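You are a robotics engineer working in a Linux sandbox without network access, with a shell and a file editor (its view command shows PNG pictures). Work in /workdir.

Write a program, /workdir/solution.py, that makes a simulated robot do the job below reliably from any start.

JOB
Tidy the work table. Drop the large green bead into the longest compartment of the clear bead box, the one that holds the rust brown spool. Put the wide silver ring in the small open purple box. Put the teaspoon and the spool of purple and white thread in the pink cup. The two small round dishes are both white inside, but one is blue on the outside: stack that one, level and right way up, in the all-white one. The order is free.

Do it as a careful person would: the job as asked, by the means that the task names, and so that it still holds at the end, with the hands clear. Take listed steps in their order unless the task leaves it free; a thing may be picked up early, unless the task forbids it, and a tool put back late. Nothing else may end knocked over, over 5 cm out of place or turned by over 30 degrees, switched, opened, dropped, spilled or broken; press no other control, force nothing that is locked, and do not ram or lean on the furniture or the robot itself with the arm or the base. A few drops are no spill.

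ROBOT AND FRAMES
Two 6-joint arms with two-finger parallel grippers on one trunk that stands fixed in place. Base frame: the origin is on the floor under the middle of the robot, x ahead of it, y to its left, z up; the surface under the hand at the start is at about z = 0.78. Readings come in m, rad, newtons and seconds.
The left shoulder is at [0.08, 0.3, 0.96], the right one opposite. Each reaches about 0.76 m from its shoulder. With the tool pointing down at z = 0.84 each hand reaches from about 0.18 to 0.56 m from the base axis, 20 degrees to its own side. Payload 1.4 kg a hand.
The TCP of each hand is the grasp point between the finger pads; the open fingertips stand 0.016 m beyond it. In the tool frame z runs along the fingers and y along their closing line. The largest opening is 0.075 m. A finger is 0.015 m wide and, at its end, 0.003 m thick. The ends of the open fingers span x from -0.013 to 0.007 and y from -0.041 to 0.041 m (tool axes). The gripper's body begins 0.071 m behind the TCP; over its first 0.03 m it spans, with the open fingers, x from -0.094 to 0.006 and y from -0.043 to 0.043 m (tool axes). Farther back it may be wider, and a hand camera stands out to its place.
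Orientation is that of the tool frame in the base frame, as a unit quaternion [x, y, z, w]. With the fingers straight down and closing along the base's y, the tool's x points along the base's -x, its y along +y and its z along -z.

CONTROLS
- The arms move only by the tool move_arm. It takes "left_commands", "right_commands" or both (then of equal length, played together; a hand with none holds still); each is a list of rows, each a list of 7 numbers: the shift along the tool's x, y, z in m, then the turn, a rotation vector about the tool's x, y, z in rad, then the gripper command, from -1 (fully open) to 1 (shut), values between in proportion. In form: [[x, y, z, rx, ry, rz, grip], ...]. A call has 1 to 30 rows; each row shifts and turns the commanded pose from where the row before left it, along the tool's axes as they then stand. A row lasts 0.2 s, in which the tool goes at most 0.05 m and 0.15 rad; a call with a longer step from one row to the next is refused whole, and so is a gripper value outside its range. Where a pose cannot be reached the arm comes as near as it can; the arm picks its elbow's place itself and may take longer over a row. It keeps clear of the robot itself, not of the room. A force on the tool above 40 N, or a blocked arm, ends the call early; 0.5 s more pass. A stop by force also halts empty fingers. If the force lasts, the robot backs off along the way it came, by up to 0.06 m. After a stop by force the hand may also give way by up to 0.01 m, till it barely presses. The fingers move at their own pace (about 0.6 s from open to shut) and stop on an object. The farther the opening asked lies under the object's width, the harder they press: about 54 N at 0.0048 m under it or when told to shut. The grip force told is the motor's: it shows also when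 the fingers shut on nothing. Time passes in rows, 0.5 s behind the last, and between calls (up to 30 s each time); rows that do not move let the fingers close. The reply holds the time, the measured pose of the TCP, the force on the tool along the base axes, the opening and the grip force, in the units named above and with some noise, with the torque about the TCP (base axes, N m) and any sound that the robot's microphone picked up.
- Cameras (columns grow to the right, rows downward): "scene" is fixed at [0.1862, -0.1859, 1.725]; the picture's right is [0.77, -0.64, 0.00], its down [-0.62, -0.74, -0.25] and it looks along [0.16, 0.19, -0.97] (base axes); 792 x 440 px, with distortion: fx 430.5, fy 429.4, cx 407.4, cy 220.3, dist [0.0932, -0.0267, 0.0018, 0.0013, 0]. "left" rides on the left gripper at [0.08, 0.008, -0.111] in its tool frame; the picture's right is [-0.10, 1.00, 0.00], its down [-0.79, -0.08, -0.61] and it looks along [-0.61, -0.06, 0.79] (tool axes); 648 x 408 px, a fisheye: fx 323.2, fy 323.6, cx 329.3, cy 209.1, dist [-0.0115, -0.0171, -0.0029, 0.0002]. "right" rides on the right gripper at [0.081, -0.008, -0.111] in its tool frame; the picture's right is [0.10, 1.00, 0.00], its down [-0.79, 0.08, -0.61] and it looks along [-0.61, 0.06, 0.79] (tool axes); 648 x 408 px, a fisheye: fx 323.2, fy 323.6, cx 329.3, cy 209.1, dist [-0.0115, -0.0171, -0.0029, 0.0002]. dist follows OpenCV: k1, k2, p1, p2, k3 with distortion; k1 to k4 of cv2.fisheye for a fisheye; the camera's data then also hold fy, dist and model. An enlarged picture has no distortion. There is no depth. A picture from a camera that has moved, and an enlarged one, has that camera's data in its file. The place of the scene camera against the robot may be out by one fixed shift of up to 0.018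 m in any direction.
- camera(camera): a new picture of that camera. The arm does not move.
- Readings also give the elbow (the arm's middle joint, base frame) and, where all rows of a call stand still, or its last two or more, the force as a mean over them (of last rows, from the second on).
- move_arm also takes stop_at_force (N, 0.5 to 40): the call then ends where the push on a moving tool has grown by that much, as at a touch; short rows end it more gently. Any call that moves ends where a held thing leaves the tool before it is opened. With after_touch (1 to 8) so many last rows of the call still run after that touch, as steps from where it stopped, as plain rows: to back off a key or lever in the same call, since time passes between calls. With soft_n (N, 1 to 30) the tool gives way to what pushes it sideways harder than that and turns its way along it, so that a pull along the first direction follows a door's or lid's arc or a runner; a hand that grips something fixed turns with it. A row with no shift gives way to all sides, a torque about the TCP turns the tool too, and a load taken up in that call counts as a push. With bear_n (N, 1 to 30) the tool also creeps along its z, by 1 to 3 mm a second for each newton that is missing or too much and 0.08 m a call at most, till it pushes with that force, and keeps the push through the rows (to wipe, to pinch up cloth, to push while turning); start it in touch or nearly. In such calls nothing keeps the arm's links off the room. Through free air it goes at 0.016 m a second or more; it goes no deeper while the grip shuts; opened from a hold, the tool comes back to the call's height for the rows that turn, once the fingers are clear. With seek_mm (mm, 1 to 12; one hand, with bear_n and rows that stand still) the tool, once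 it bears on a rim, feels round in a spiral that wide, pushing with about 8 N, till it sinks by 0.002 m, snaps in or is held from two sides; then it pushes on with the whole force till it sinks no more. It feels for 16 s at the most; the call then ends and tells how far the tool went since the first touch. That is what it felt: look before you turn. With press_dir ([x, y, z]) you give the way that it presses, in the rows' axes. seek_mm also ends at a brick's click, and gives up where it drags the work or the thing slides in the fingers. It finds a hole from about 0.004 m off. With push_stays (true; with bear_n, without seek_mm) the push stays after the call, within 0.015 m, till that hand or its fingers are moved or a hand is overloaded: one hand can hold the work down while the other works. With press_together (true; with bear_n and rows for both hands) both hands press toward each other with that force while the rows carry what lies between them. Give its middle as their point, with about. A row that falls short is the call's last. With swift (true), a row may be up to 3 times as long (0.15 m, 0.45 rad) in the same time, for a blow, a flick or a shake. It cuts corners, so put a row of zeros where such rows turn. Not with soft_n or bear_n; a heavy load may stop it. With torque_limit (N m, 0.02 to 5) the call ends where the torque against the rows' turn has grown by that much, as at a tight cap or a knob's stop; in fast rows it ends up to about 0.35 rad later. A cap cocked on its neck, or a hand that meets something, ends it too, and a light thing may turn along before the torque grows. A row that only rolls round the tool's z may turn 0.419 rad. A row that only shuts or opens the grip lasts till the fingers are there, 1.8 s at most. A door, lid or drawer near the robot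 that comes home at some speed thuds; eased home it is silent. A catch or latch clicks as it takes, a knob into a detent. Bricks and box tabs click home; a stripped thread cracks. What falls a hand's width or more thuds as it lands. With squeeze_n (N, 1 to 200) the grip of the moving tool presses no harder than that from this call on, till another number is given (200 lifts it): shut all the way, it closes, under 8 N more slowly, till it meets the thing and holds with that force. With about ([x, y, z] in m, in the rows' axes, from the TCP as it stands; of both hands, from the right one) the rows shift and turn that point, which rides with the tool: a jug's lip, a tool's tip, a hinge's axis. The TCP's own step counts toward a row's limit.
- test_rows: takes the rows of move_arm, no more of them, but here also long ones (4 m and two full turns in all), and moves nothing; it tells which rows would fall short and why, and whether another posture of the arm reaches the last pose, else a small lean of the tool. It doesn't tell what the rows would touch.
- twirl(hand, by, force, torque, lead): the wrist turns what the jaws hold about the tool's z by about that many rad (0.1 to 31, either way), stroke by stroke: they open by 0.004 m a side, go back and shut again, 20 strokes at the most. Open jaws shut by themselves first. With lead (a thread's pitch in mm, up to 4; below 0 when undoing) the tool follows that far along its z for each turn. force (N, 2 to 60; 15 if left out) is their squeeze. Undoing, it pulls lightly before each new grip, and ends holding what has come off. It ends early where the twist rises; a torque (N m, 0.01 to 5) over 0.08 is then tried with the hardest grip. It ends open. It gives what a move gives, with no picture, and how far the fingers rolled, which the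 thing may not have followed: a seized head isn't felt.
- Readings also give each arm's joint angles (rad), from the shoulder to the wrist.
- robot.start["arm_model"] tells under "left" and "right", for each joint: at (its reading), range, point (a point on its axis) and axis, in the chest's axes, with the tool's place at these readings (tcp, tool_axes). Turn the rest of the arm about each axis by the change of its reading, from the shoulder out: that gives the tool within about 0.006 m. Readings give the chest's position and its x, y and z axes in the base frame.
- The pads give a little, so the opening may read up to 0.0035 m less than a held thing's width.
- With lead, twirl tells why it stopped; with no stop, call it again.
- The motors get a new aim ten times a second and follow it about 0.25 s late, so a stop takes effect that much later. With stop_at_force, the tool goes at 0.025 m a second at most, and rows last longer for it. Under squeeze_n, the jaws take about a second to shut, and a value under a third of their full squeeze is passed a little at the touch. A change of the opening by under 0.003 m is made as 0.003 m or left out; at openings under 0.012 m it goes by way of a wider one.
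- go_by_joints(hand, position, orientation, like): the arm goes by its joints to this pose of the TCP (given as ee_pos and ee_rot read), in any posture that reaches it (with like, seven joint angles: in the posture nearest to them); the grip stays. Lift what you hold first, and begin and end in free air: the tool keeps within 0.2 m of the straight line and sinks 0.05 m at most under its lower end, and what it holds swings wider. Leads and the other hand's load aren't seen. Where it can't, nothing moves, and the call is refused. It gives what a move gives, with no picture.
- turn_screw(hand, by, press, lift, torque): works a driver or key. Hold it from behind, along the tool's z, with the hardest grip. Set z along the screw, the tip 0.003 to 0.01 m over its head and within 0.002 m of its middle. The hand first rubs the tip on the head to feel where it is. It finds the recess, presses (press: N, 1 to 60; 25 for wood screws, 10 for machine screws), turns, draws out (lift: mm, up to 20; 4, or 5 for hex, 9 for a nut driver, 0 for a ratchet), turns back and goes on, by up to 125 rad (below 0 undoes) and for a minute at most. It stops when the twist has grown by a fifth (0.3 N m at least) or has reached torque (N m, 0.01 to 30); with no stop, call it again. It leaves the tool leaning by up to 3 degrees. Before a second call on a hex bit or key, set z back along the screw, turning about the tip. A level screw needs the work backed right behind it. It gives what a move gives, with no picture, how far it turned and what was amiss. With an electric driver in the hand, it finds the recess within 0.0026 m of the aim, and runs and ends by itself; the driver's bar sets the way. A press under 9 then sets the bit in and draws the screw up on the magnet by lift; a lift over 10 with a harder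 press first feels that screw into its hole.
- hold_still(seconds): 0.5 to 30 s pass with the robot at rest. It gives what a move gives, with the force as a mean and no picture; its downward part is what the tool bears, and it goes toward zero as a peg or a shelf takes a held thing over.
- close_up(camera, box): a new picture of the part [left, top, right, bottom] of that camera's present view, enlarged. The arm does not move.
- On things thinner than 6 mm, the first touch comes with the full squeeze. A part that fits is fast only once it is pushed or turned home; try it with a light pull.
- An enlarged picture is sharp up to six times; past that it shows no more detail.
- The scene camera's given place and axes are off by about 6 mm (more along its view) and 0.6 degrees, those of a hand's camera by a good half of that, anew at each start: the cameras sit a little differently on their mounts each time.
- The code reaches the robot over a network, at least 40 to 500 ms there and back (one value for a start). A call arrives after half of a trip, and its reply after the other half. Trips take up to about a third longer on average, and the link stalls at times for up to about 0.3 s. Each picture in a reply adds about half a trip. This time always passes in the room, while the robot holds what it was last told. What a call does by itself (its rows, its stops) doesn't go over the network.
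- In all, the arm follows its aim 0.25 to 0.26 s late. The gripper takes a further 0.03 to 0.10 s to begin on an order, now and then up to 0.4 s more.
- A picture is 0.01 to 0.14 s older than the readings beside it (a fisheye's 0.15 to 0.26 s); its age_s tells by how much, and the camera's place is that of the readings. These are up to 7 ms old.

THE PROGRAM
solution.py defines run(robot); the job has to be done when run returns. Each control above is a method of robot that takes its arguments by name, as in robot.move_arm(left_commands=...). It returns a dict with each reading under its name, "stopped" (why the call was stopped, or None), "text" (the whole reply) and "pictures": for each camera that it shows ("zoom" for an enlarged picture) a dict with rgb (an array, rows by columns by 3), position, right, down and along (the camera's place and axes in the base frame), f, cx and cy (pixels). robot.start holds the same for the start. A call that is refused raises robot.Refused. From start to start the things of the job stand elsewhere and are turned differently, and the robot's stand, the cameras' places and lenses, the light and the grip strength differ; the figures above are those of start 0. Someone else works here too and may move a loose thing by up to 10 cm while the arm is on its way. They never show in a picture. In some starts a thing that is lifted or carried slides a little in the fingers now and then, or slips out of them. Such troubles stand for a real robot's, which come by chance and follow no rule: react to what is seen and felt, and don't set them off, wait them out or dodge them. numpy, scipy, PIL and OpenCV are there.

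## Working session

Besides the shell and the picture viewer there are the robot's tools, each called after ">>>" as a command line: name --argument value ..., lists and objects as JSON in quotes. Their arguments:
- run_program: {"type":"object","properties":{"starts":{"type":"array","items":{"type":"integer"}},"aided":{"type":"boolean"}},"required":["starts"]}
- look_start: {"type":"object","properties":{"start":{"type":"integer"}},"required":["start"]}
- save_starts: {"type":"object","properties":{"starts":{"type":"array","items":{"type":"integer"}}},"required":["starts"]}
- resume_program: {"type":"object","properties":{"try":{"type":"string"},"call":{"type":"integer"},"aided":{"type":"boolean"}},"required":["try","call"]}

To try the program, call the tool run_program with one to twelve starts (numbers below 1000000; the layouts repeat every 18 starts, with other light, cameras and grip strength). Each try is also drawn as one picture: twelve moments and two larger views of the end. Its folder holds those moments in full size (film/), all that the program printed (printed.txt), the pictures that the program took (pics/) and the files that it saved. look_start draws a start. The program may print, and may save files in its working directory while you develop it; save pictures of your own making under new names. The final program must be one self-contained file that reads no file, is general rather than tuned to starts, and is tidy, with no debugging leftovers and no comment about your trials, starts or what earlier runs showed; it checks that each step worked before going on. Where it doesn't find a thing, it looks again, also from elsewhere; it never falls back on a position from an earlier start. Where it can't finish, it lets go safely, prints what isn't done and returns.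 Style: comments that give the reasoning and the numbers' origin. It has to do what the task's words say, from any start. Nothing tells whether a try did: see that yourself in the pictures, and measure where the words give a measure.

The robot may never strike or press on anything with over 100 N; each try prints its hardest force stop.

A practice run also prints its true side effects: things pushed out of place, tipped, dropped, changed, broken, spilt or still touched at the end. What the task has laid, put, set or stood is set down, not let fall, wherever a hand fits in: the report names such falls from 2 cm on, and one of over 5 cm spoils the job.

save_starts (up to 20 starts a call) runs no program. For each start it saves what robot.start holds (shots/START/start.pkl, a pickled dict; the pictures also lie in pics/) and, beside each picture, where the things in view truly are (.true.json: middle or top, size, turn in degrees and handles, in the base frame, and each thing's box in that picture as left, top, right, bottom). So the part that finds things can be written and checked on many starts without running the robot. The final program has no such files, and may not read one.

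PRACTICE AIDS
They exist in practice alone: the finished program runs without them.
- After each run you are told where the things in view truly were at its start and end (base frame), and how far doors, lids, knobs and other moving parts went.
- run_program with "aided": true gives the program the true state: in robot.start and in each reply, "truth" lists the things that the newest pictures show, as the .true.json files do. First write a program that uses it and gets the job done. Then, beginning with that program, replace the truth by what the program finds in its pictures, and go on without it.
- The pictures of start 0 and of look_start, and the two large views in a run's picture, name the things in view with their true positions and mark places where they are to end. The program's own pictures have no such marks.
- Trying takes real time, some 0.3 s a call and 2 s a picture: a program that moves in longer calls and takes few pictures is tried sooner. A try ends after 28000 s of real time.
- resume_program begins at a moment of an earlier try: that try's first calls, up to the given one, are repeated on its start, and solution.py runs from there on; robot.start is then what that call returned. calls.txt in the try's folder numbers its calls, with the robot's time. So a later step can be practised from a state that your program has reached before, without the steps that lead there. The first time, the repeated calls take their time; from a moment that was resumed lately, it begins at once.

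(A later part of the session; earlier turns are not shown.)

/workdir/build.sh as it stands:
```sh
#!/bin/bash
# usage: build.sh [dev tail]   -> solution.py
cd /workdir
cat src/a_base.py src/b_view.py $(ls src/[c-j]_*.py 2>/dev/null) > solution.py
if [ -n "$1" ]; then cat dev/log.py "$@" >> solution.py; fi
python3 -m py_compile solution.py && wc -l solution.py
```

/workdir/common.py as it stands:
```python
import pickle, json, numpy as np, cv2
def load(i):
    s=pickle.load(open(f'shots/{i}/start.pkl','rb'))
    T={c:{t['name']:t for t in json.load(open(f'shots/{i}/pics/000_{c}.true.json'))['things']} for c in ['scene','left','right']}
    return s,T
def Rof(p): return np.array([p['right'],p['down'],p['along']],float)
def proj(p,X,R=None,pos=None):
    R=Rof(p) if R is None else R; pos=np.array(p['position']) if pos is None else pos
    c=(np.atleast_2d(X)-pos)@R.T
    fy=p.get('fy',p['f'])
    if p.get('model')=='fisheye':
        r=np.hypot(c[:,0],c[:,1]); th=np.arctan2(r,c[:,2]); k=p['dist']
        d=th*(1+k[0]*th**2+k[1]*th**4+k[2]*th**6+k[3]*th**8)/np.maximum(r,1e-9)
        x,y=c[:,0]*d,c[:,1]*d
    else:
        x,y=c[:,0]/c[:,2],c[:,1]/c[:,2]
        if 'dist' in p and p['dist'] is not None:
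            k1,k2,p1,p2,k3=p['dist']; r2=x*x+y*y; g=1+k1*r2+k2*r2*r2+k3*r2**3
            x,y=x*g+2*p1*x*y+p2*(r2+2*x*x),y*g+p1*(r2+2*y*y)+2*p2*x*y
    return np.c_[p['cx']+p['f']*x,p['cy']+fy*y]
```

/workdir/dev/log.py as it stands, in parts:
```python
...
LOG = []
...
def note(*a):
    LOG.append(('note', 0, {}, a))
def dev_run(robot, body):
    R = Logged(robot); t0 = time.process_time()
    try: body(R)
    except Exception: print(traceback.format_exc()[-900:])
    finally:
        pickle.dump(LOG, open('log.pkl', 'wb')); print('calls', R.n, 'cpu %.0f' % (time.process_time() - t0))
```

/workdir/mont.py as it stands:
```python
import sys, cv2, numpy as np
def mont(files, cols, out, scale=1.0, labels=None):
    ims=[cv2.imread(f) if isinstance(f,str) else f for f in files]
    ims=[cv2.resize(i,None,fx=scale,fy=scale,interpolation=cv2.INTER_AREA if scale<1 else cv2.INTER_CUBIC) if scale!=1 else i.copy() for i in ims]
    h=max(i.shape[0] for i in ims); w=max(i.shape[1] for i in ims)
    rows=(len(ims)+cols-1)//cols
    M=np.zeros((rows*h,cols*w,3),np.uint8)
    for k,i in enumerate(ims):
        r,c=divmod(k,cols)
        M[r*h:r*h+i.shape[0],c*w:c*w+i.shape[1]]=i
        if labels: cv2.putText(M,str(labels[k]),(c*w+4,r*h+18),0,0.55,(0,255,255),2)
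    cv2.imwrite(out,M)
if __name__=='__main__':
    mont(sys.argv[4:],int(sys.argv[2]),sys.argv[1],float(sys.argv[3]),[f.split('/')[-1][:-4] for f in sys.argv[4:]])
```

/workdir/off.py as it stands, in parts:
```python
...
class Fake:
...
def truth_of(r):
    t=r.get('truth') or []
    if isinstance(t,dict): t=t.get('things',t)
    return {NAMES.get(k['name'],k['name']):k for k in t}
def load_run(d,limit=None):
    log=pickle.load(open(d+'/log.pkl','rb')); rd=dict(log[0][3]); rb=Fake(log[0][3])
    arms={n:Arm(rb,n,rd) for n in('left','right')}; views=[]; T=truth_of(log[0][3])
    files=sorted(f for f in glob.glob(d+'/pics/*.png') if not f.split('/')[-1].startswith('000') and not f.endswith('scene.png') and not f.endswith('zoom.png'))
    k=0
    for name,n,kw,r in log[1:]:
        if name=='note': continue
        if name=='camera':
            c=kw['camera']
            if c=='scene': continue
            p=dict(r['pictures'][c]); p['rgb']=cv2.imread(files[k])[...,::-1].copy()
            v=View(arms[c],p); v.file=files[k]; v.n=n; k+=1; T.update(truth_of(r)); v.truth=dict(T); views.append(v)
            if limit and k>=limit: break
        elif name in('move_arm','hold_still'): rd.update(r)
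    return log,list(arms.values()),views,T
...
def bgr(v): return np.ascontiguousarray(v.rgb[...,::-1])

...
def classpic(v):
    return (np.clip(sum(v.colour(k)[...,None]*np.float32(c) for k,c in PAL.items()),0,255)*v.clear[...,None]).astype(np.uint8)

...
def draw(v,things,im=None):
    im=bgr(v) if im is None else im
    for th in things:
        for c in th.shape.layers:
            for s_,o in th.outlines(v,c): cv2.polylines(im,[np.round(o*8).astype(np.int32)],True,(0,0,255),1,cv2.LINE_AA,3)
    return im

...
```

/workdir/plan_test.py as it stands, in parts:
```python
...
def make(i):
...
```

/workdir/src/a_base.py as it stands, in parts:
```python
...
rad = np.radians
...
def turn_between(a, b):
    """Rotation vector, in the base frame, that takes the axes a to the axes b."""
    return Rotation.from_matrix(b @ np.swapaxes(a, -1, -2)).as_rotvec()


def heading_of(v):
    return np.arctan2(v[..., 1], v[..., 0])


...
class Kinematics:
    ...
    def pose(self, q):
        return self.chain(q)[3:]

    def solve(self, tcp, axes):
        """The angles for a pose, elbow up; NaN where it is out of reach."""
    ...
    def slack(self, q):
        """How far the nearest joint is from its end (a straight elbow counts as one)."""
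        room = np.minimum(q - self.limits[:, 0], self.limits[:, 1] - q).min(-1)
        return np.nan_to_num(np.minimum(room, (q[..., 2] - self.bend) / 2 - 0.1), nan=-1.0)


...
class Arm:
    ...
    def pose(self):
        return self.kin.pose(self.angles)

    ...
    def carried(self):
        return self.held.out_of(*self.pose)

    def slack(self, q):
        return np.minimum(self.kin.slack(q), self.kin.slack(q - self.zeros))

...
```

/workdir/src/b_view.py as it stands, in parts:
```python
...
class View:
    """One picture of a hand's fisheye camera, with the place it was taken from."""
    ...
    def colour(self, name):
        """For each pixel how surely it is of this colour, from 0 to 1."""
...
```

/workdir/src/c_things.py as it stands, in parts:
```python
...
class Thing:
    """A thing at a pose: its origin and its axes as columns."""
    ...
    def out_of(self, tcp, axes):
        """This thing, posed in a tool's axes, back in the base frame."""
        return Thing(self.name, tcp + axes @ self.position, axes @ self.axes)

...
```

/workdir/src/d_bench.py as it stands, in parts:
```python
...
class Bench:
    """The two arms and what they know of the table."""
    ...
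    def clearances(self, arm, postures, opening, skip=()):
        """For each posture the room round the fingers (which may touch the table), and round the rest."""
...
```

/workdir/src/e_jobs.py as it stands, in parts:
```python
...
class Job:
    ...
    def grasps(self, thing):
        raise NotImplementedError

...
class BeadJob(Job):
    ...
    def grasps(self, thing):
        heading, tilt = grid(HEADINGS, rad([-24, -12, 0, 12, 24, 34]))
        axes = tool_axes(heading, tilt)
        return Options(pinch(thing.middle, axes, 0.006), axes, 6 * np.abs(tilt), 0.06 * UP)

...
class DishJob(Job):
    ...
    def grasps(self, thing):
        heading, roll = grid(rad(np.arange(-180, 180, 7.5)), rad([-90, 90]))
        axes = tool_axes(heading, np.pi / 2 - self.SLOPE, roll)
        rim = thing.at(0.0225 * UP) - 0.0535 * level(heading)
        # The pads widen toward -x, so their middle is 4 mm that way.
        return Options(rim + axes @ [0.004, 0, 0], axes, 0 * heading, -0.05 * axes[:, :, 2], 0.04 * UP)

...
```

```bash
cd /workdir; cat > t12.py <<'E'
import sys
sys.argv=['x','none']
exec(open('plan_test.py').read())
for i in (0,2,16):
    B=make(i); job=JOBS[2]; th=B.things['blue dish']; o=job.grasps(th); arm=B.arms[1]
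    q=arm.kin.solve(o.tcps,o.axes); sl=arm.slack(q); 
    for k in np.flatnonzero(sl>0):
        qs=np.array([arm.kin.solve(o.tcps[k]+d,o.axes[k]) for d in (0,.35*o.come[k],o.come[k],o.go[k])])
        if not np.isfinite(qs).all(): continue
        f,r=B.clearances(arm,qs,job.opening,('blue dish',))
        print(i,k,'h%d'%np.degrees(heading_of(o.axes[k][:,2])),arm.slack(qs).round(2),(f*1e3).round(),(r*1e3).round())
E
python3 t12.py | head -90
```

```text
0 40 h-29 [0.19 0.22 0.25 0.16] [ 1. 13. 35. 41.] [30. 37. 27. 55.]
0 42 h-22 [0.35 0.37 0.41 0.33] [ 1. 13. 35. 41.] [33. 32. 23. 55.]
0 44 h-15 [0.45 0.48 0.52 0.44] [ 1. 13. 32. 41.] [33. 24. 19. 55.]
0 45 h-15 [ 0.02 -0.   -0.03  0.02] [ 1. 13. 35. 41.] [33. 45. 55. 55.]
0 46 h-7 [0.53 0.56 0.61 0.52] [ 1. 13. 23. 41.] [28. 18. 17. 55.]
0 47 h-7 [0.16 0.15 0.13 0.16] [ 1. 13. 35. 41.] [33. 45. 55. 55.]
0 48 h0 [0.59 0.63 0.68 0.58] [ 1. 13. 23. 41.] [27. 19. 21. 55.]
0 49 h0 [0.29 0.29 0.27 0.29] [ 1. 13. 35. 41.] [30. 45. 55. 55.]
0 50 h7 [0.64 0.67 0.7  0.62] [ 1. 13. 31. 41.] [33. 29. 33. 55.]
0 51 h7 [0.42 0.42 0.41 0.42] [ 1. 13. 35. 41.] [33. 45. 55. 55.]
0 52 h15 [0.56 0.56 0.56 0.56] [ 1. 13. 35. 41.] [33. 44. 55. 55.]
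0 53 h15 [0.54 0.54 0.55 0.54] [ 1. 13. 35. 41.] [33. 45. 55. 55.]
0 54 h22 [0.43 0.43 0.43 0.43] [ 1. 13. 35. 41.] [33. 45. 55. 55.]
0 55 h22 [0.64 0.67 0.68 0.63] [ 1. 13. 35. 41.] [33. 41. 55. 51.]
0 56 h29 [0.31 0.3  0.29 0.31] [ 1. 13. 35. 41.] [19. 30. 55. 42.]
0 57 h29 [0.6  0.63 0.68 0.59] [ 1. 13. 35. 30.] [25. 29. 43. 35.]
0 58 h37 [0.17 0.16 0.14 0.17] [ 1. 13. 35. 41.] [-1. 10. 38. 30.]
0 59 h37 [0.54 0.57 0.62 0.53] [ 1. 13. 19. 16.] [12. 15. 23. 16.]
0 60 h44 [ 0.03  0.02 -0.01  0.03] [ 1. 13. 35. 41.] [-13.  -3.  23.  25.]
0 61 h44 [0.46 0.49 0.53 0.45] [0. 0. 2. 0.] [-3. -2.  4. -0.]
0 63 h52 [0.36 0.39 0.42 0.34] [-5. -5. -5. -5.] [-17. -18. -19. -15.]
0 65 h59 [0.22 0.24 0.27 0.18] [-5. -5. -5. -5.] [-21. -21. -21. -18.]
2 43 h-22 [ 0.   -0.01 -0.03  0.  ] [ 1. 13. 35. 41.] [33. 45. 55. 55.]
2 44 h-15 [0.12 0.19 0.28 0.08] [ 1. 13. 35. 41.] [33. 45. 55. 55.]
2 45 h-15 [0.14 0.13 0.12 0.14] [ 1. 13. 35. 41.] [33. 45. 55. 55.]
2 46 h-7 [0.25 0.3  0.39 0.22] [ 1. 13. 35. 41.] [33. 45. 55. 55.]
2 47 h-7 [0.27 0.27 0.25 0.27] [ 1. 13. 35. 41.] [33. 45. 55. 55.]
2 48 h0 [0.33 0.38 0.46 0.31] [ 1. 13. 35. 41.] [33. 45. 55. 55.]
2 49 h0 [0.39 0.39 0.39 0.39] [ 1. 13. 35. 41.] [33. 45. 55. 55.]
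2 50 h7 [0.37 0.42 0.5  0.36] [ 1. 13. 35. 41.] [33. 45. 55. 55.]
2 51 h7 [0.39 0.44 0.51 0.37] [ 1. 13. 35. 41.] [33. 45. 55. 55.]
2 52 h15 [0.4  0.45 0.45 0.38] [ 1. 13. 35. 41.] [33. 45. 55. 55.]
2 53 h15 [0.35 0.4  0.48 0.33] [ 1. 13. 35. 41.] [33. 45. 55. 55.]
2 54 h22 [0.33 0.33 0.32 0.33] [ 1. 13. 35. 41.] [33. 45. 55. 55.]
2 55 h22 [0.29 0.34 0.43 0.27] [ 1. 13. 35. 41.] [33. 41. 55. 51.]
2 56 h29 [0.21 0.2  0.19 0.21] [ 1. 13. 35. 41.] [19. 30. 55. 42.]
2 57 h29 [0.19 0.25 0.34 0.16] [ 1. 13. 35. 30.] [25. 29. 43. 35.]
2 58 h37 [0.07 0.06 0.04 0.07] [ 1. 13. 35. 41.] [-1. 10. 38. 30.]
16 34 h-52 [0.21 0.21 0.19 0.18] [ 1. 13. 35. 41.] [18. 27. 49. 55.]
16 36 h-44 [0.38 0.38 0.38 0.36] [ 1. 13. 35. 41.] [19. 27. 49. 55.]
16 38 h-37 [0.5  0.51 0.52 0.48] [ 1. 13. 35. 41.] [23. 29. 52. 55.]
16 40 h-29 [0.59 0.61 0.63 0.58] [ 1. 13. 35. 41.] [30. 38. 55. 55.]
16 42 h-22 [0.67 0.69 0.72 0.65] [ 1. 13. 35. 41.] [33. 45. 55. 55.]
16 43 h-22 [ 0.02  0.   -0.03  0.02] [ 1. 13. 35. 41.] [33. 45. 55. 55.]
16 44 h-15 [0.73 0.76 0.79 0.72] [ 1. 13. 35. 41.] [33. 45. 55. 55.]
16 45 h-15 [0.17 0.16 0.13 0.17] [ 1. 13. 35. 41.] [33. 45. 55. 55.]
16 46 h-7 [0.78 0.81 0.84 0.77] [ 1. 13. 35. 41.] [33. 45. 55. 55.]
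16 47 h-7 [0.31 0.3  0.29 0.31] [ 1. 13. 35. 41.] [33. 45. 55. 55.]
16 48 h0 [0.68 0.68 0.7  0.68] [ 1. 13. 35. 41.] [33. 45. 55. 55.]
16 49 h0 [0.44 0.44 0.44 0.44] [ 1. 13. 35. 41.] [33. 45. 55. 55.]
16 50 h7 [0.55 0.55 0.55 0.55] [ 1. 13. 35. 41.] [33. 45. 55. 55.]
16 51 h7 [0.57 0.58 0.58 0.57] [ 1. 13. 35. 41.] [33. 45. 55. 55.]
16 52 h15 [0.42 0.42 0.41 0.42] [ 1. 13. 35. 41.] [33. 45. 55. 55.]
16 53 h15 [0.7  0.71 0.72 0.7 ] [ 1. 13. 35. 41.] [33. 45. 55. 55.]
16 54 h22 [0.28 0.28 0.26 0.28] [ 1. 13. 35. 41.] [33. 45. 55. 55.]
16 55 h22 [0.78 0.8  0.84 0.76] [ 1. 13. 35. 41.] [33. 41. 55. 51.]
16 56 h29 [0.14 0.13 0.1  0.14] [ 1. 13. 35. 41.] [19. 30. 55. 42.]
16 57 h29 [0.72 0.74 0.78 0.71] [ 1. 13. 35. 30.] [25. 29. 43. 35.]
16 59 h37 [0.66 0.68 0.7  0.64] [ 1. 13. 19. 16.] [12. 15. 23. 16.]
16 61 h44 [0.58 0.59 0.61 0.56] [0. 0. 2. 0.] [-3. -2.  4. -0.]
16 63 h52 [0.48 0.49 0.5  0.46] [-5. -5. -5. -5.] [-17. -18. -19. -15.]
16 65 h59 [0.35 0.36 0.35 0.33] [-5. -5. -5. -5.] [-21. -21. -21. -18.]
16 67 h67 [0.17 0.16 0.13 0.13] [-5. -5. -5. -5.] [-24. -21. -21. -18.]
```

```bash
cd /workdir; python3 - <<'E'
import re
s=open('src/e_jobs.py').read()
s=s.replace("rim + axes @ [0.004, 0, 0]","rim + axes @ [0.004, 0, -0.004]")
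open('src/e_jobs.py','w').write(s)
E
cat > dev/full.py <<'E'
TRACE = open('trace.txt', 'w')
NAMES={'large green ceramic bead':'bead','wide silver ring':'ring','flat bracelet box':'purple box','long cell of the bead box':'bead box','bead spoon':'spoon','weighing cup':'cup','spool of purple and white waxed thread':'spool','dish for finished pieces':'blue dish','trinket dish':'white dish'}
DEV = {}
def tr(*a):
    R = DEV['R']; t = next((l[3]['t'] for l in LOG[::-1] if l[0] != 'note' and 't' in l[3]), 0)
    pics = sum(l[0] == 'camera' for l in LOG)
    print('%3d p%d %5.1f' % (R.n, pics, t), *a, file=TRACE, flush=True)
def mm(v): return '(' + ' '.join('%.1f' % (1000 * x) for x in v) + ')'
def vs_truth(th):
    T = {NAMES.get(k): v for k, v in DEV['R'].truth.items()}
    p = th.at(np.array([0, CELL_Y, 0])) if th.name == 'bead box' else th.middle
    s = '%s %s c%.2f s%.2f' % (th.name, p.round(3), th.contrast, th.seen)
    if th.name in T:
        t = T[th.name]; P = th.shape.period
        s += ' err' + mm(p - np.array(t.get('centre') or t['top']))
        if P: s += ' %.0f' % np.degrees((heading_of(th.axes[:, 0]) - rad(t['yaw']) + P / 2) % P - P / 2)
    return s
def wrap_fn(owner, name, after=None, before=None):
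    f = owner[name] if isinstance(owner, dict) else getattr(owner, name)
    def g(*a, **k):
        if before: before(*a, **k)
        t0 = time.process_time()
        try: r = f(*a, **k)
        except Setback as e:
            if not getattr(e, 'told', 0): tr('SETBACK in', name, e); e.told = 1
            raise
        DEV['dt'] = time.process_time() - t0
        if after: after(r, *a, **k)
        return r
    if isinstance(owner, dict): owner[name] = g
    else: setattr(owner, name, g)
def posetext(tcp, axes):
    z = axes[:, 2]
    return '%s h%d t%d camz%+.0f' % (tcp.round(3), np.degrees(heading_of(z)), np.degrees(np.arccos(np.clip(-z[2], -1, 1))), 1000 * (axes @ CAMERA_SEAT)[2])
def snap(bench):
    return dict(things={n: (t.position, t.axes) for n, t in bench.things.items()},
                held={a.name: (a.held.name, a.held.position, a.held.axes) for a in bench.arms if a.held})
def after_survey(r, b):
    for th in b.things.values(): tr('survey', vs_truth(th))
    pickle.dump(dict(cal=[(a.zeros, a.mount, a.kin.shift) for a in b.arms], scale=b.scale, clutter=b.clutter.astype(np.float32), **snap(b)), open('bench.pkl', 'wb'))
G = globals()
wrap_fn(Bench, '__init__', lambda r, b, robot: DEV.update(B=b))
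wrap_fn(Bench, 'survey', after_survey)
wrap_fn(Bench, 'follow_up', lambda r, b, n, *a, **k: tr('follow_up', r, vs_truth(b.things[n]) if n in b.things else n))
wrap_fn(Bench, 'find_again', None, lambda b, n, *a: tr('find_again', n))
wrap_fn(Bench, 'travel')
wrap_fn(Arm, 'look', None, lambda a: note('state', snap(DEV['B'])))
wrap_fn(Arm, 'settle', lambda r, a, *x, **k: tr('  settle', a.name[0], mm(r), 'lead', mm(a.command[0] - a.kin.pose(a.aim)[0]), 'rot', np.degrees(turn_between(a.kin.pose(a.read_angles)[1], a.kin.pose(a.aim)[1])).round(1), 'z%.4f' % a.pose[0][2], 'F', np.round(a.readings[a.name + '_ft_force'])))
wrap_fn(Arm, 'set_opening', lambda r, a, *x, **k: tr('  opening', a.name[0], x, a.opening, a.readings[a.name + '_grip_force'], a.pose[0].round(4)))
wrap_fn(G, 'plan_grasp', lambda r, b, j, *a: tr('GRASP', j.name, r[0].name, posetext(r[1].tcps, r[1].axes), 'cpu%.0f' % DEV['dt']))
def after_place(r, b, arm, j, held, *a):
    if arm.held is held and r[1] is not None:
        th = held.out_of(r[1].tcps, r[1].axes)
        tr('PLACE', j.name, '%.0f' % r[0], posetext(r[1].tcps, r[1].axes), 'low%.3f' % th.at(th.shape.points)[:, 2].min(), 'held', mm(held.middle), held.axes[:, 0].round(2), held.axes[:, 2].round(2), 'c%.2f' % held.contrast, 'open', arm.opening, vs_truth(arm.carried()).split('err')[-1])
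wrap_fn(G, 'plan_place', after_place)
wrap_fn(G, 'is_done', lambda r, b, j: tr('DONE', j.name, r, vs_truth(b.things[j.name]) if j.name in b.things else ''))
for n_ in ('take', 'put'): wrap_fn(G, n_)
_run = run
def run(robot):
    def body(R):
        DEV['R'] = R; _run(R)
    dev_run(robot, body)
E
./build.sh dev/full.py; python3 plan_test.py blu 0 1 2 3 7 12 16
```

```text
1589 solution.py
0 blue  r z0.827 h22 t48 camz+74 sl0.65 f4 r36 -> z0.814 h67 t48 camz+74 sl0.55 f-2 r32 low0.813 sc6 0s
1 blue  r z0.827 h22 t48 camz+74 sl0.36 f4 r36 -> z0.814 h-22 t48 camz+74 sl0.49 f-2 r27 low0.813 sc6 0s
2 blue  r z0.827 h7 t48 camz+74 sl0.40 f4 r36 -> z0.814 h7 t48 camz+74 sl0.35 f-2 r47 low0.813 sc6 0s
3 blue  r z0.827 h7 t48 camz+74 sl0.52 f4 r36 -> z0.814 h-90 t48 camz+74 sl0.47 f-2 r27 low0.813 sc6 0s
7 blue  r z0.827 h7 t48 camz+74 sl0.32 f4 r36 -> z0.814 h-7 t48 camz+74 sl0.26 f-2 r47 low0.813 sc6 0s
12 blue  r z0.827 h22 t48 camz+74 sl0.74 f4 r36 -> z0.814 h7 t48 camz+74 sl0.23 f-2 r47 low0.813 sc6 0s
16 blue  r z0.827 h-7 t48 camz+74 sl0.31 f4 r36 -> z0.814 h97 t48 camz+74 sl0.49 f-2 r36 low0.813 sc6 0s
```

>>> run_program --starts '[0]' --aided true

```text
start 0: the program ran to its end; ended at 349 s after 189 calls; force stops 0; side effects: none; picture: runs/008_start0/film.png
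truly, at the start (base frame, m): large green ceramic bead middle [0.419, 0.223, 0.787], turned -47.0 degrees; long cell of the bead box top [0.66, 0.15, 0.786], turned -90.0 degrees; wide silver ring middle [0.439, 0.352, 0.783], turned 33.0 degrees; flat bracelet box middle [0.338, 0.222, 0.793], turned -162.0 degrees; bead spoon middle [0.318, 0.094, 0.787], turned -19.0 degrees; weighing cup middle [0.462, -0.003, 0.818], turned -85.0 degrees; spool of purple and white waxed thread middle [0.334, -0.011, 0.799], turned 95.0 degrees; dish for finished pieces middle [0.658, -0.135, 0.814], turned -90.0 degrees; trinket dish middle [0.338, -0.169, 0.792], turned -166.0 degrees; start key of the ultrasonic cleaner middle [0.583, -0.34, 0.831], slid to -0.0 (shut 0.0, open 0.002); bead scale tare button middle [0.554, -0.19, 0.803], slid to -0.0 (shut 0.0, open 0.002); silver flower link middle [0.609, 0.249, 0.789], turned -114.0 degrees; silver flower link middle [0.608, 0.235, 0.787], turned -48.0 degrees; silver flower link middle [0.622, 0.256, 0.788], turned -42.0 degrees; lid middle [0.565, -0.49, 0.874], turned -90.0 degrees; jar of wooden beads middle [0.565, -0.49, 0.829], turned -90.0 degrees
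truly, at the end (base frame, m): large green ceramic bead middle [0.671, 0.076, 0.793], turned 4.0 degrees; long cell of the bead box top [0.66, 0.15, 0.786], turned -90.0 degrees; wide silver ring middle [0.335, 0.222, 0.786], turned 48.0 degrees; flat bracelet box middle [0.338, 0.222, 0.793], turned -162.0 degrees; bead spoon middle [0.485, 0.004, 0.838], turned -165.0 degrees; weighing cup middle [0.464, -0.003, 0.818], turned -85.0 degrees; spool of purple and white waxed thread middle [0.334, -0.011, 0.799], turned 95.0 degrees; dish for finished pieces middle [0.658, -0.134, 0.814], turned -88.0 degrees; trinket dish middle [0.338, -0.169, 0.792], turned -166.0 degrees; lid middle [0.565, -0.49, 0.874], turned -90.0 degrees; lid middle [0.565, -0.585, 0.874], turned -90.0 degrees; jar of wooden beads middle [0.565, -0.49, 0.829], turned -90.0 degrees; jar of turquoise glass beads middle [0.565, -0.585, 0.829], turned -90.0 degrees; start key of the ultrasonic cleaner middle [0.583, -0.34, 0.831], slid to -0.0 (shut 0.0, open 0.002)
truly, parts that move: start key of the ultrasonic cleaner slides from 0 (shut) to 2 (open) mm: -0 at the start, -0 to -0 on the way, -0 at the end; bead scale tare button slides from 0 (shut) to 2 (open) mm: -0 at the start, -0 to -0 on the way, -0 at the end; lid of the ultrasonic cleaner turns from 0 (shut) to 102 (open) degrees: -0 at the start, -0 to -0 on the way, -0 at the end; start key of the UV lamp slides from 0 (shut) to 2 (open) mm: -0 at the start, -0 to -0 on the way, -0 at the end; tray of the UV lamp slides from 0 (shut) to 92 (open) mm: 0 at the start, 0 to 0 on the way, 0 at the end
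bead True
ring False
the blue dish is not in the fingers
the spool has been moved
spoon True
calls 189 cpu 58
```

```bash
cd /workdir; cat runs/008_start0/trace.txt
```

```text
 48 p22  80.6 survey cup [ 0.463 -0.003  0.818] c0.90 s1.00 err(1.0 -0.0 -0.5)
 48 p22  80.6 survey purple box [0.338 0.223 0.793] c0.88 s1.00 err(0.0 1.3 0.0) 1
 48 p22  80.6 survey bead box [0.66  0.151 0.784] c0.77 s1.00 err(-0.1 0.7 -2.0) -0
 48 p22  80.6 survey bead [0.42  0.224 0.787] c0.84 s1.00 err(1.0 1.1 0.0)
 48 p22  80.6 survey spool [ 0.334 -0.004  0.799] c0.72 s1.00 err(-0.2 6.5 0.0) -1
 48 p22  80.6 survey blue dish [ 0.657 -0.135  0.828] c0.93 s1.00 err(-1.0 -0.2 13.9)
 48 p22  80.6 survey white dish [ 0.338 -0.168  0.792] c0.82 s1.00 err(0.0 0.9 0.0)
 48 p22  80.6 survey spoon [0.318 0.095 0.787] c0.62 s1.00 err(0.0 1.2 0.2) 0
 48 p22  80.6 survey ring [0.44  0.353 0.784] c0.76 s1.00 err(0.9 1.0 1.5)
 48 p22  80.6 GRASP bead left [0.418 0.227 0.798] h-59 t11 camz+92 cpu11
 49 p22 111.6   opening l (0.036,) 0.036 0.0 [0.2455 0.5248 0.9816]
 51 p23 115.3 follow_up True bead [0.421 0.222 0.787] c0.97 s1.00 err(2.0 -0.8 0.0)
 54 p23 119.0   settle l (1.3 -0.2 1.8) lead (4.3 -0.4 -1.4) rot [-0.1 -0.2 -0.1] z0.8380 F [-4.  1. -0.]
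 56 p23 121.2   settle l (-1.7 0.4 -0.4) lead (2.4 -0.6 -3.1) rot [-0.   0.4  0.1] z0.8223 F [0. 0. 1.]
 57 p24 121.2 follow_up True bead [0.421 0.223 0.787] c0.98 s1.00 err(2.2 0.0 0.0)
 61 p24 126.4   settle l (-0.7 0.2 0.8) lead (1.0 1.1 -0.2) rot [-0.1  0.1 -0.1] z0.8043 F [0. 1. 1.]
 63 p24 128.7   settle l (-0.5 0.2 0.1) lead (0.8 0.6 -3.0) rot [-0.1  0.1 -0.1] z0.7978 F [-1.  0.  1.]
 64 p24 130.5   opening l (0.0, 25) 0.0171 20.6 [0.4189 0.2257 0.7969]
 65 p24 132.5 PLACE bead -9 [0.652 0.09  0.829] h-29 t48 camz+18 low0.814 held (-1.2 0.0 10.4) [-0.49  0.87  0.1 ] [-0.21 -0.   -0.98] c0.00 open 0.0171 (1.8 1.1 -0.2)
 67 p24 138.1   settle l (-1.6 0.6 -1.4) lead (4.6 -2.1 -1.1) rot [-0.1  0.6  0.1] z0.8888 F [-6.  2. -1.]
 68 p25 138.1 follow_up True bead box [0.67  0.143 0.784] c0.58 s0.87 err(10.3 -6.9 -2.0) 0
 68 p25 138.1 PLACE bead -10 [0.663 0.082 0.829] h-29 t48 camz+18 low0.814 held (-1.2 0.0 10.4) [-0.49  0.87  0.1 ] [-0.21 -0.   -0.98] c0.00 open 0.0171 (1.6 -2.5 1.8)
 70 p25 141.4   settle l (-0.6 0.6 -0.9) lead (3.4 -1.7 -2.7) rot [ 0.3  0.1 -0.1] z0.8883 F [-6.  2. -0.]
 71 p25 143.3   settle l (1.2 -0.0 0.4) lead (3.4 -1.7 -2.7) rot [ 0.2 -0.4  0. ] z0.8636 F [-5.  2.  1.]
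 74 p25 147.2   settle l (-0.8 1.0 -0.1) lead (5.3 -0.4 -1.1) rot [ 0.1 -0.   0.1] z0.8407 F [-7.  1. -1.]
 76 p25 149.9   settle l (-0.2 0.3 -0.3) lead (6.7 -0.7 -0.9) rot [-0.1 -0.3  0. ] z0.8293 F [-4.  2.  2.]
 77 p25 151.3   opening l (0.0281,) 0.0282 0.1 [0.6629 0.0816 0.8303]
 82 p27 164.5 follow_up True bead box [0.664 0.149 0.784] c0.57 s0.86 err(4.2 -1.1 -2.0) 2
 82 p27 164.5 DONE bead True bead [0.674 0.076 0.793] c0.76 s1.00 err(3.2 -0.2 0.0)
 83 p27 170.2 GRASP ring left [0.437 0.354 0.797] h-30 t12 camz+92 cpu4
 84 p27 175.7   opening l (0.047,) 0.047 0.1 [0.2466 0.5258 0.9771]
 86 p28 178.6 follow_up True ring [0.441 0.353 0.784] c0.76 s1.00 err(2.5 0.9 1.5)
 88 p28 181.2   settle l (1.6 -1.2 1.3) lead (1.9 -0.3 -2.6) rot [-0.2  0.2 -0.1] z0.8376 F [-6. -1.  1.]
 89 p28 182.5   settle l (0.2 -0.3 -0.8) lead (1.9 -0.3 -2.6) rot [-0.1  0.4  0.1] z0.8217 F [0. 1. 1.]
 90 p29 182.5 follow_up True ring [0.441 0.353 0.784] c0.73 s1.00 err(2.4 1.0 1.5)
 91 p29 184.4   settle l (-0.1 -0.2 -1.1) lead (1.9 -0.3 -2.6) rot [-0.1  0.3  0.1] z0.8052 F [-0.  1.  2.]
 93 p29 186.7   settle l (0.4 -0.2 0.4) lead (1.9 -1.1 -3.8) rot [-0.1  0.1  0.1] z0.7964 F [-3.  0.  3.]
 94 p29 188.6   opening l (0.0, 25) 0.0275 26.5 [0.4398 0.3536 0.7969]
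 95 p29 190.6 PLACE ring -5 [0.338 0.223 0.809] h0 t0 camz+111 low0.792 held (-0.3 -0.0 12.7) [-0.85  0.5   0.18] [-0.21  0.   -0.98] c0.00 open 0.0275 (3.6 1.0 1.7)
 98 p29 195.7   settle l (2.4 -0.2 0.2) lead (4.1 0.7 5.1) rot [ 0.1 -0.4  0.1] z0.8689 F [ 0. -0. -2.]
 99 p30 195.7 follow_up True purple box [0.34  0.223 0.793] c0.82 s0.94 err(1.5 1.2 0.0) -1
 99 p30 195.7 PLACE ring -5 [0.339 0.223 0.806] h0 t0 camz+111 low0.789 held (-0.3 -0.0 12.7) [-0.85  0.5   0.18] [-0.21  0.   -0.98] c0.00 open 0.0275 (2.5 1.5 2.2)
102 p30 199.5   settle l (-0.1 -0.0 -0.3) lead (5.7 0.2 0.7) rot [ 0.1 -0.  -0. ] z0.8665 F [-2.  0.  1.]
104 p30 202.1   settle l (-0.4 0.3 0.8) lead (2.7 1.5 -1.3) rot [0.  0.3 0.1] z0.8414 F [-0.  0.  1.]
105 p30 203.8   settle l (-1.0 0.4 -1.1) lead (2.7 1.5 -1.3) rot [0.  0.3 0.1] z0.8193 F [-0. -0.  2.]
106 p30 205.0   settle l (-0.2 0.2 -0.5) lead (2.7 1.5 -1.3) rot [0.  0.2 0.1] z0.8067 F [0. 0. 2.]
107 p30 206.1   opening l (0.0385,) 0.0386 0.0 [0.3392 0.2237 0.8065]
112 p32 212.8 follow_up True purple box [0.337 0.224 0.793] c0.86 s1.00 err(-0.9 1.6 0.0) -0
112 p32 212.8 DONE ring False ring [0.34  0.224 0.794] c0.00 s0.00 err(4.5 1.7 7.8)
113 p32 216.2 GRASP blue dish right [ 0.6   -0.139  0.829] h7 t48 camz+74 cpu0
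114 p32 217.5   opening r (0.017,) 0.0174 0.0 [ 0.248  -0.5172  0.98  ]
116 p33 221.5 follow_up True blue dish [ 0.655 -0.132  0.828] c0.86 s0.96 err(-3.3 2.8 13.9)
117 p33 223.1   settle r (1.4 -1.4 0.3) lead (0.0 0.0 0.0) rot [-0.  -0.1 -0.2] z0.8522 F [-3. -2.  1.]
119 p33 225.4   settle r (-1.6 -1.6 -1.9) lead (1.8 -1.4 1.2) rot [-0.2  0.2 -0. ] z0.8443 F [-3. -0.  1.]
120 p34 225.4 follow_up True blue dish [ 0.654 -0.134  0.828] c0.91 s0.87 err(-3.7 1.4 13.9)
124 p34 230.1   settle r (-0.4 0.5 1.2) lead (-1.8 -4.6 -1.0) rot [-0.2  0.1  0.1] z0.8319 F [1. 2. 1.]
126 p34 232.2   settle r (0.3 0.2 0.4) lead (-0.4 -3.9 -1.3) rot [-0.2  0.2  0.1] z0.8286 F [-5.  0.  2.]
127 p34 233.8   opening r (0.0, 45) 0.011 35.9 [ 0.5985 -0.1376  0.8294]
127 p34 233.8 SETBACK in take the blue dish is not in the fingers
128 p34 234.7   opening l (0.04,) 0.0386 0.2 [0.2442 0.5277 0.9751]
129 p34 235.7   opening r (0.04,) 0.0402 0.1 [ 0.5987 -0.1369  0.8299]
130 p34 240.8 GRASP spool right [ 0.337 -0.042  0.805] h94 t39 camz+34 cpu2
131 p34 244.6   opening r (0.056,) 0.0562 0.2 [ 0.251  -0.5158  0.9777]
133 p35 249.2 follow_up True spool [0.331 0.028 0.799] c0.66 s1.00 err(-2.7 39.0 0.0) -1
134 p35 254.2 GRASP spool right [ 0.334 -0.009  0.805] h93 t39 camz+34 cpu2
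135 p35 257.1   opening r (0.056,) 0.0562 0.2 [ 0.2507 -0.5128  0.9728]
137 p36 261.6 follow_up True spool [0.332 0.025 0.799] c0.64 s1.00 err(-2.1 36.0 0.0) -2
142 p36 267.4   settle r (1.4 0.8 1.5) lead (-1.7 -4.6 4.7) rot [ 0.2 -0.4 -0.1] z0.8491 F [-0.  2. -2.]
144 p36 269.7   settle r (-0.6 -0.2 -1.0) lead (-2.8 -5.2 -2.0) rot [-0.5  0.5 -0. ] z0.8321 F [2. 1. 2.]
145 p37 269.7 follow_up True spool [0.332 0.05  0.799] c0.62 s0.95 err(-1.7 61.3 0.0) -3
146 p37 271.9 SETBACK in take the spool has been moved
147 p37 272.7   opening l (0.04,) 0.0386 0.0 [0.2443 0.5279 0.9764]
148 p37 273.8   opening r (0.04,) 0.0402 0.0 [ 0.3313 -0.0153  0.8597]
149 p37 278.4 GRASP spoon right [0.301 0.101 0.796] h-18 t9 camz+123 cpu2
150 p37 281.2   opening r (0.028,) 0.0282 0.0 [ 0.2509 -0.5132  0.9747]
152 p38 287.8 follow_up True spoon [0.314 0.101 0.787] c0.60 s1.00 err(-3.8 7.1 0.2) -0
157 p38 293.6   settle r (-0.5 1.0 0.5) lead (-1.6 -1.6 9.3) rot [0.3 0.  0.3] z0.8373 F [ 2.  2. -1.]
160 p38 297.0   settle r (-0.8 -0.6 -1.6) lead (-2.6 -5.3 -2.5) rot [-0.5  0.2  0.2] z0.8213 F [-2. -2.  1.]
161 p39 297.0 follow_up True spoon [0.315 0.101 0.787] c0.53 s1.00 err(-3.2 6.6 0.2) -1
163 p39 300.1   settle r (-0.0 0.3 1.3) lead (-3.0 -6.0 -4.4) rot [-0.1  0.2 -0.1] z0.8017 F [-1. -2. -0.]
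167 p39 304.5   settle r (-0.8 -0.7 -4.8) lead (-3.5 -7.3 -16.1) rot [-0.1  0.7  0.1] z0.8006 F [-4. -6.  6.]
168 p39 306.6   opening r (0.0, 25) 0.0062 47.2 [0.2993 0.1098 0.8002]
169 p39 308.6 PLACE spoon 4 [ 0.464 -0.003  0.878] h15 t68 camz-33 low0.790 held (15.4 0.0 15.9) [ 0.98 -0.    0.17] [ 0.17  0.   -0.98] c0.00 open 0.0062 (-2.4 4.2 2.8) 3
171 p39 315.3   settle r (-0.7 -2.3 0.4) lead (-0.7 -4.4 7.6) rot [ 0.1 -0.2 -0.2] z0.9803 F [2. 3. 0.]
174 p41 319.0 follow_up True cup [ 0.463 -0.005  0.818] c0.89 s1.00 err(0.6 -1.7 -0.5)
175 p41 322.9 PLACE spoon 4 [ 0.463 -0.005  0.878] h15 t68 camz-33 low0.790 held (15.4 0.0 15.9) [ 0.98 -0.    0.17] [ 0.17  0.   -0.98] c0.00 open 0.0062 (5.4 -0.6 5.1) 14
177 p41 325.1   settle r (-0.8 0.3 0.8) lead (-1.4 -6.4 7.8) rot [ 0.2 -0.3  0.2] z0.9800 F [ 3.  3. -1.]
179 p41 328.4   settle r (-0.7 0.4 -1.1) lead (-1.5 -5.1 -0.0) rot [-0.3  0.3  0.2] z0.9406 F [1. 1. 3.]
181 p41 331.7   settle r (-0.7 -0.5 -0.5) lead (-2.7 -5.0 -1.5) rot [-0.4  0.4  0.1] z0.8988 F [0. 1. 2.]
182 p41 333.6   settle r (0.5 0.7 -0.3) lead (-2.7 -5.0 -1.5) rot [-0.1  0.1  0.1] z0.8781 F [ 3.  3. -0.]
183 p41 334.8   opening r (0.0172,) 0.0173 0.1 [ 0.4626 -0.0053  0.8771]
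188 p43 345.2 follow_up True cup [ 0.463 -0.001  0.818] c0.82 s1.00 err(-1.2 1.5 -0.5)
188 p43 345.2 DONE spoon True spoon [ 0.466 -0.008  0.863] c0.40 s0.41 err(-19.4 -11.7 25.2) 96
```

View /workdir/runs/008_start0/film.png

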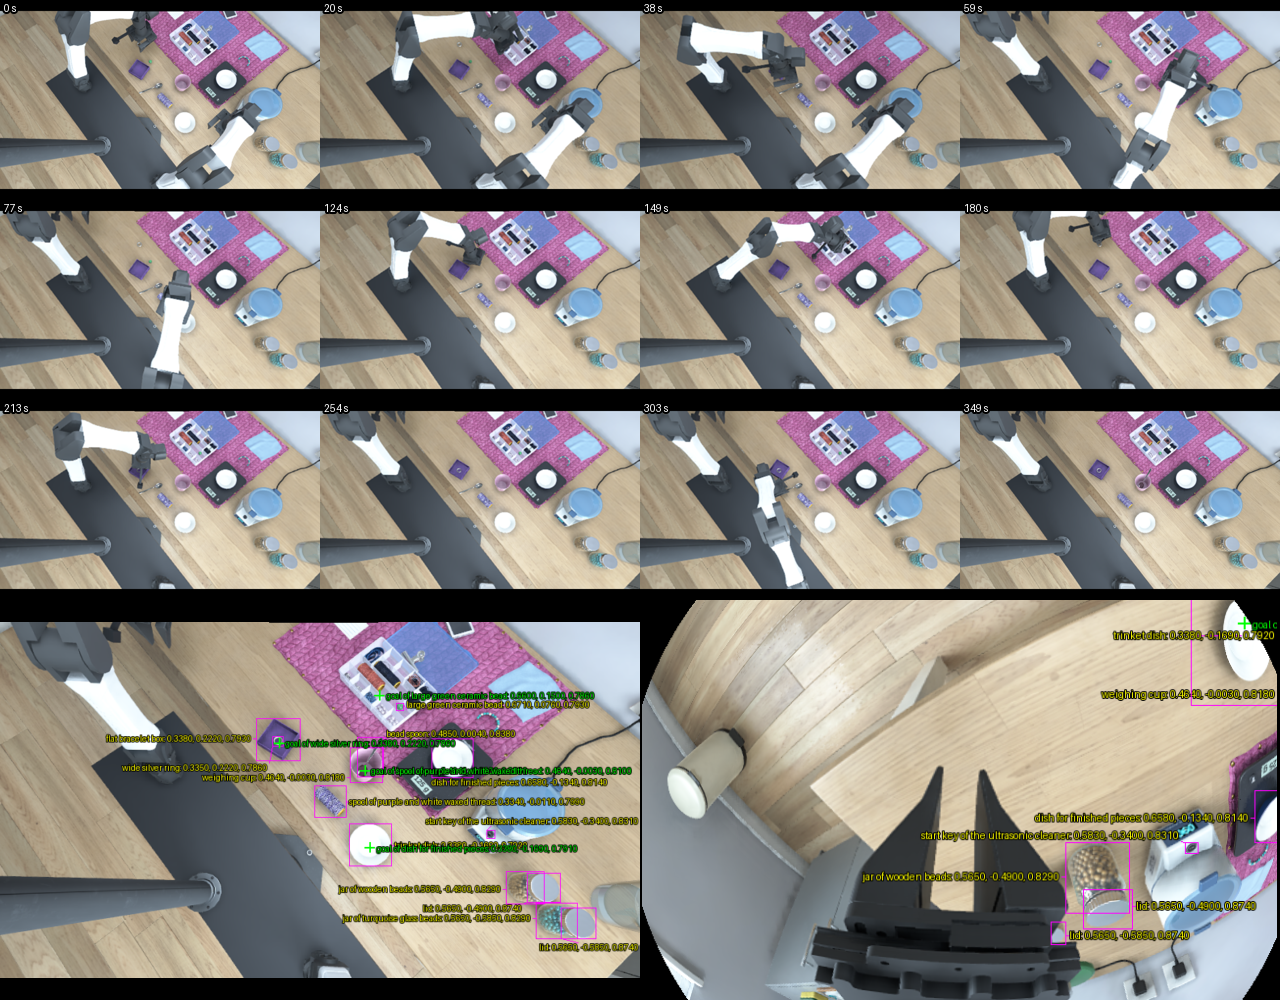

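```bash
cd /workdir; cat >> off.py <<'E'

def replay(d,first=22,only=None):
    """bench with the run's calibration; views[k] (k = picture number p) carry .things/.held/.truth as they were"""
    log=pickle.load(open(d+'/log.pkl','rb')); S=pickle.load(open(d+'/bench.pkl','rb')); B=Bench(Fake(log[0][3])); rd=B.arms[0].readings
    arms={a.name:a for a in B.arms}
    for a,x in zip(B.arms,S['cal']): a.zeros,a.mount,a.kin.shift=x
    B.scale,B.clutter=S['scale'],S['clutter']; B.things={n:Thing(n,*v) for n,v in S['things'].items()}
    files=sorted(f for f in glob.glob(d+'/pics/*.png') if not f.split('/')[-1].startswith('000') and not f.endswith('scene.png') and not f.endswith('zoom.png'))
    k=0; views={}; T=truth_of(log[0][3]); st=None
    for name,n,kw,r in log[1:]:
        if name=='note':
            if r[0]=='state': st=r[1]
        elif name=='camera':
            c=kw['camera']; T.update(truth_of(r)); k+=1
            if (k>first and (only is None or k in only)) or arms[c].wood is None:
                p=dict(r['pictures'][c]); p['rgb']=cv2.imread(files[k-1])[...,::-1].copy()
                v=View(arms[c],p); v.file=files[k-1]; v.n=n; v.k=k; v.truth=dict(T)
                v.things={n:Thing(n,*x) for n,x in st['things'].items()}
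                v.held={x[0]:Thing(*x).out_of(*arms[a].pose) for a,x in st['held'].items()}
                v.held_own={x[0]:(arms[a],arms[a].pose,Thing(*x)) for a,x in st['held'].items()}
                v.readings=dict(rd)
                if k>first: views[k]=v
        elif name in('move_arm','hold_still'): rd.update(r)
    return B,views
def crop(im,c,h=100,s=2):
    x,y=map(int,c); im=cv2.copyMakeBorder(im,h,h,h,h,0); x=min(max(x,0),im.shape[1]-2*h); y=min(max(y,0),im.shape[0]-2*h)
    return cv2.resize(im[y:y+2*h,x:x+2*h],None,fx=s,fy=s,interpolation=cv2.INTER_CUBIC)
E
cat > show.py <<'E'
"""show.py run out-cols k k k[:colour] ..."""
exec(open('off.py').read())
d=glob.glob('runs/'+sys.argv[1]+'*')[0]; ks=[a.split(':') for a in sys.argv[3:]]
B,V=replay(d,0,[int(k[0]) for k in ks]); ims=[]
for k in ks:
    v=V[int(k[0])]
    if len(k)==1: ims.append(draw(v,[*v.things.values(),*v.held.values()]))
    elif k[1]=='raw': ims.append(bgr(v))
    elif k[1]=='c': ims.append(classpic(v))
    else: ims.append(cv2.cvtColor((np.clip(v.colour(k[1]),0,1)*v.clear*255).astype(np.uint8),cv2.COLOR_GRAY2BGR))
mont(ims,int(sys.argv[2]),'v/s.png',1 if int(sys.argv[2])<3 else 0.75,sys.argv[3:])
E
python3 show.py 008 2 35:raw 35:c 37:raw 37:c 33 34
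```

```text
(no output)
```

View /workdir/v/s.png

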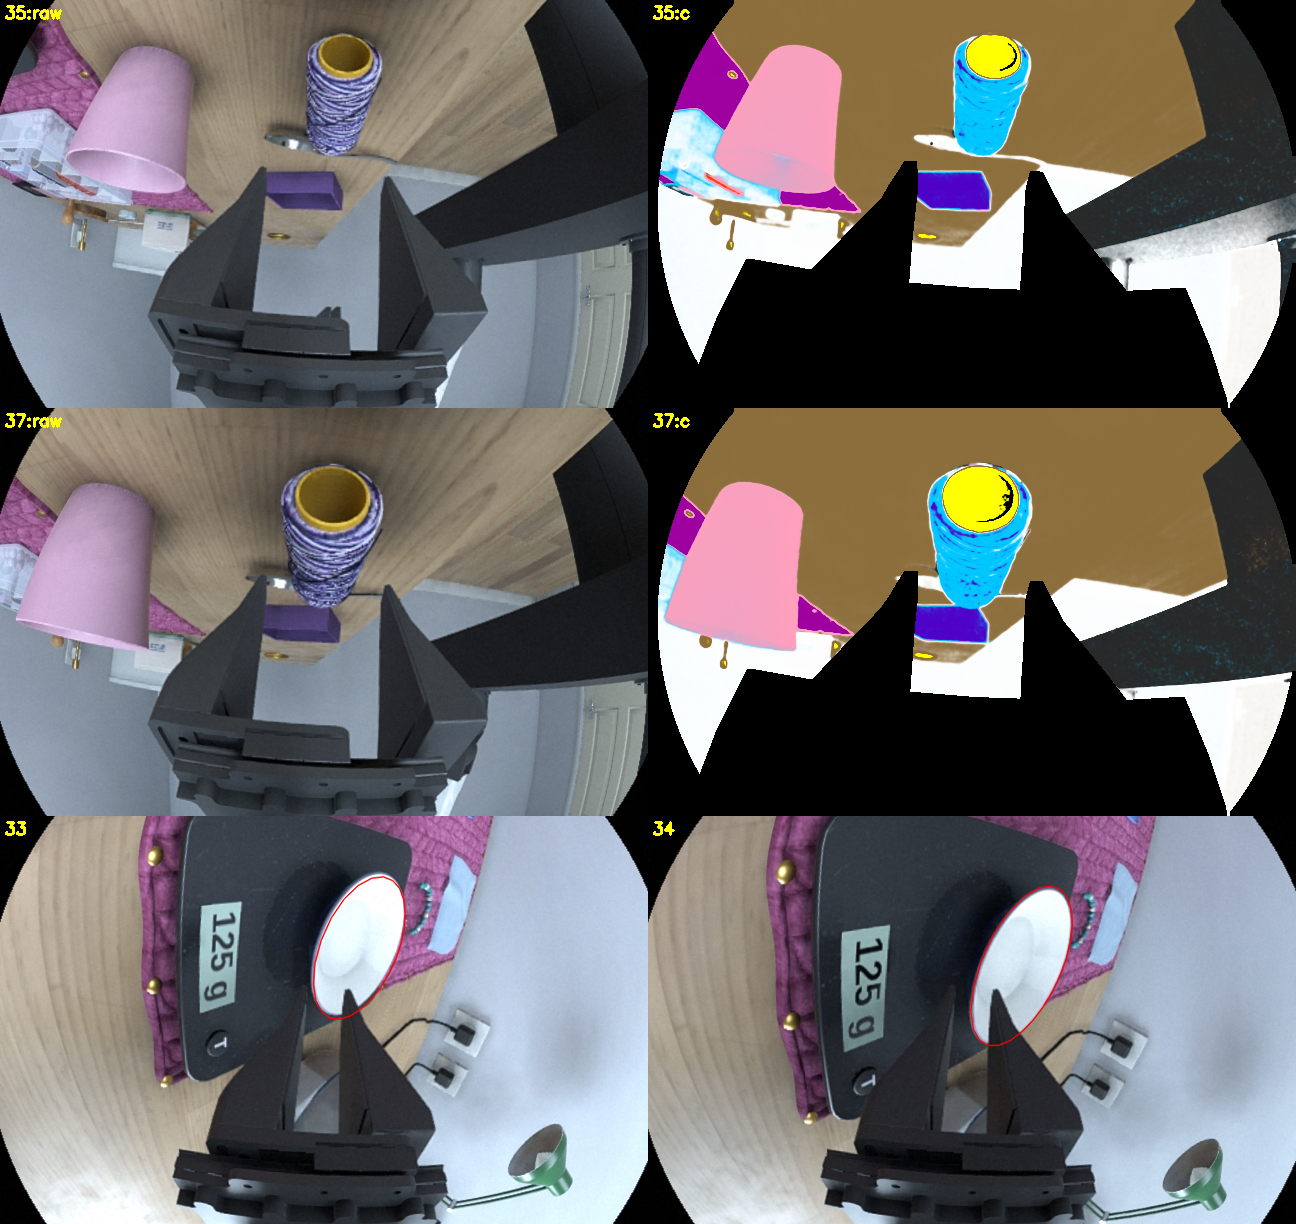

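```bash
cd /workdir; python3 show.py 008 2 25 25:clear 27 27:clear 31:raw 31:silver
```

```text
(no output)
```

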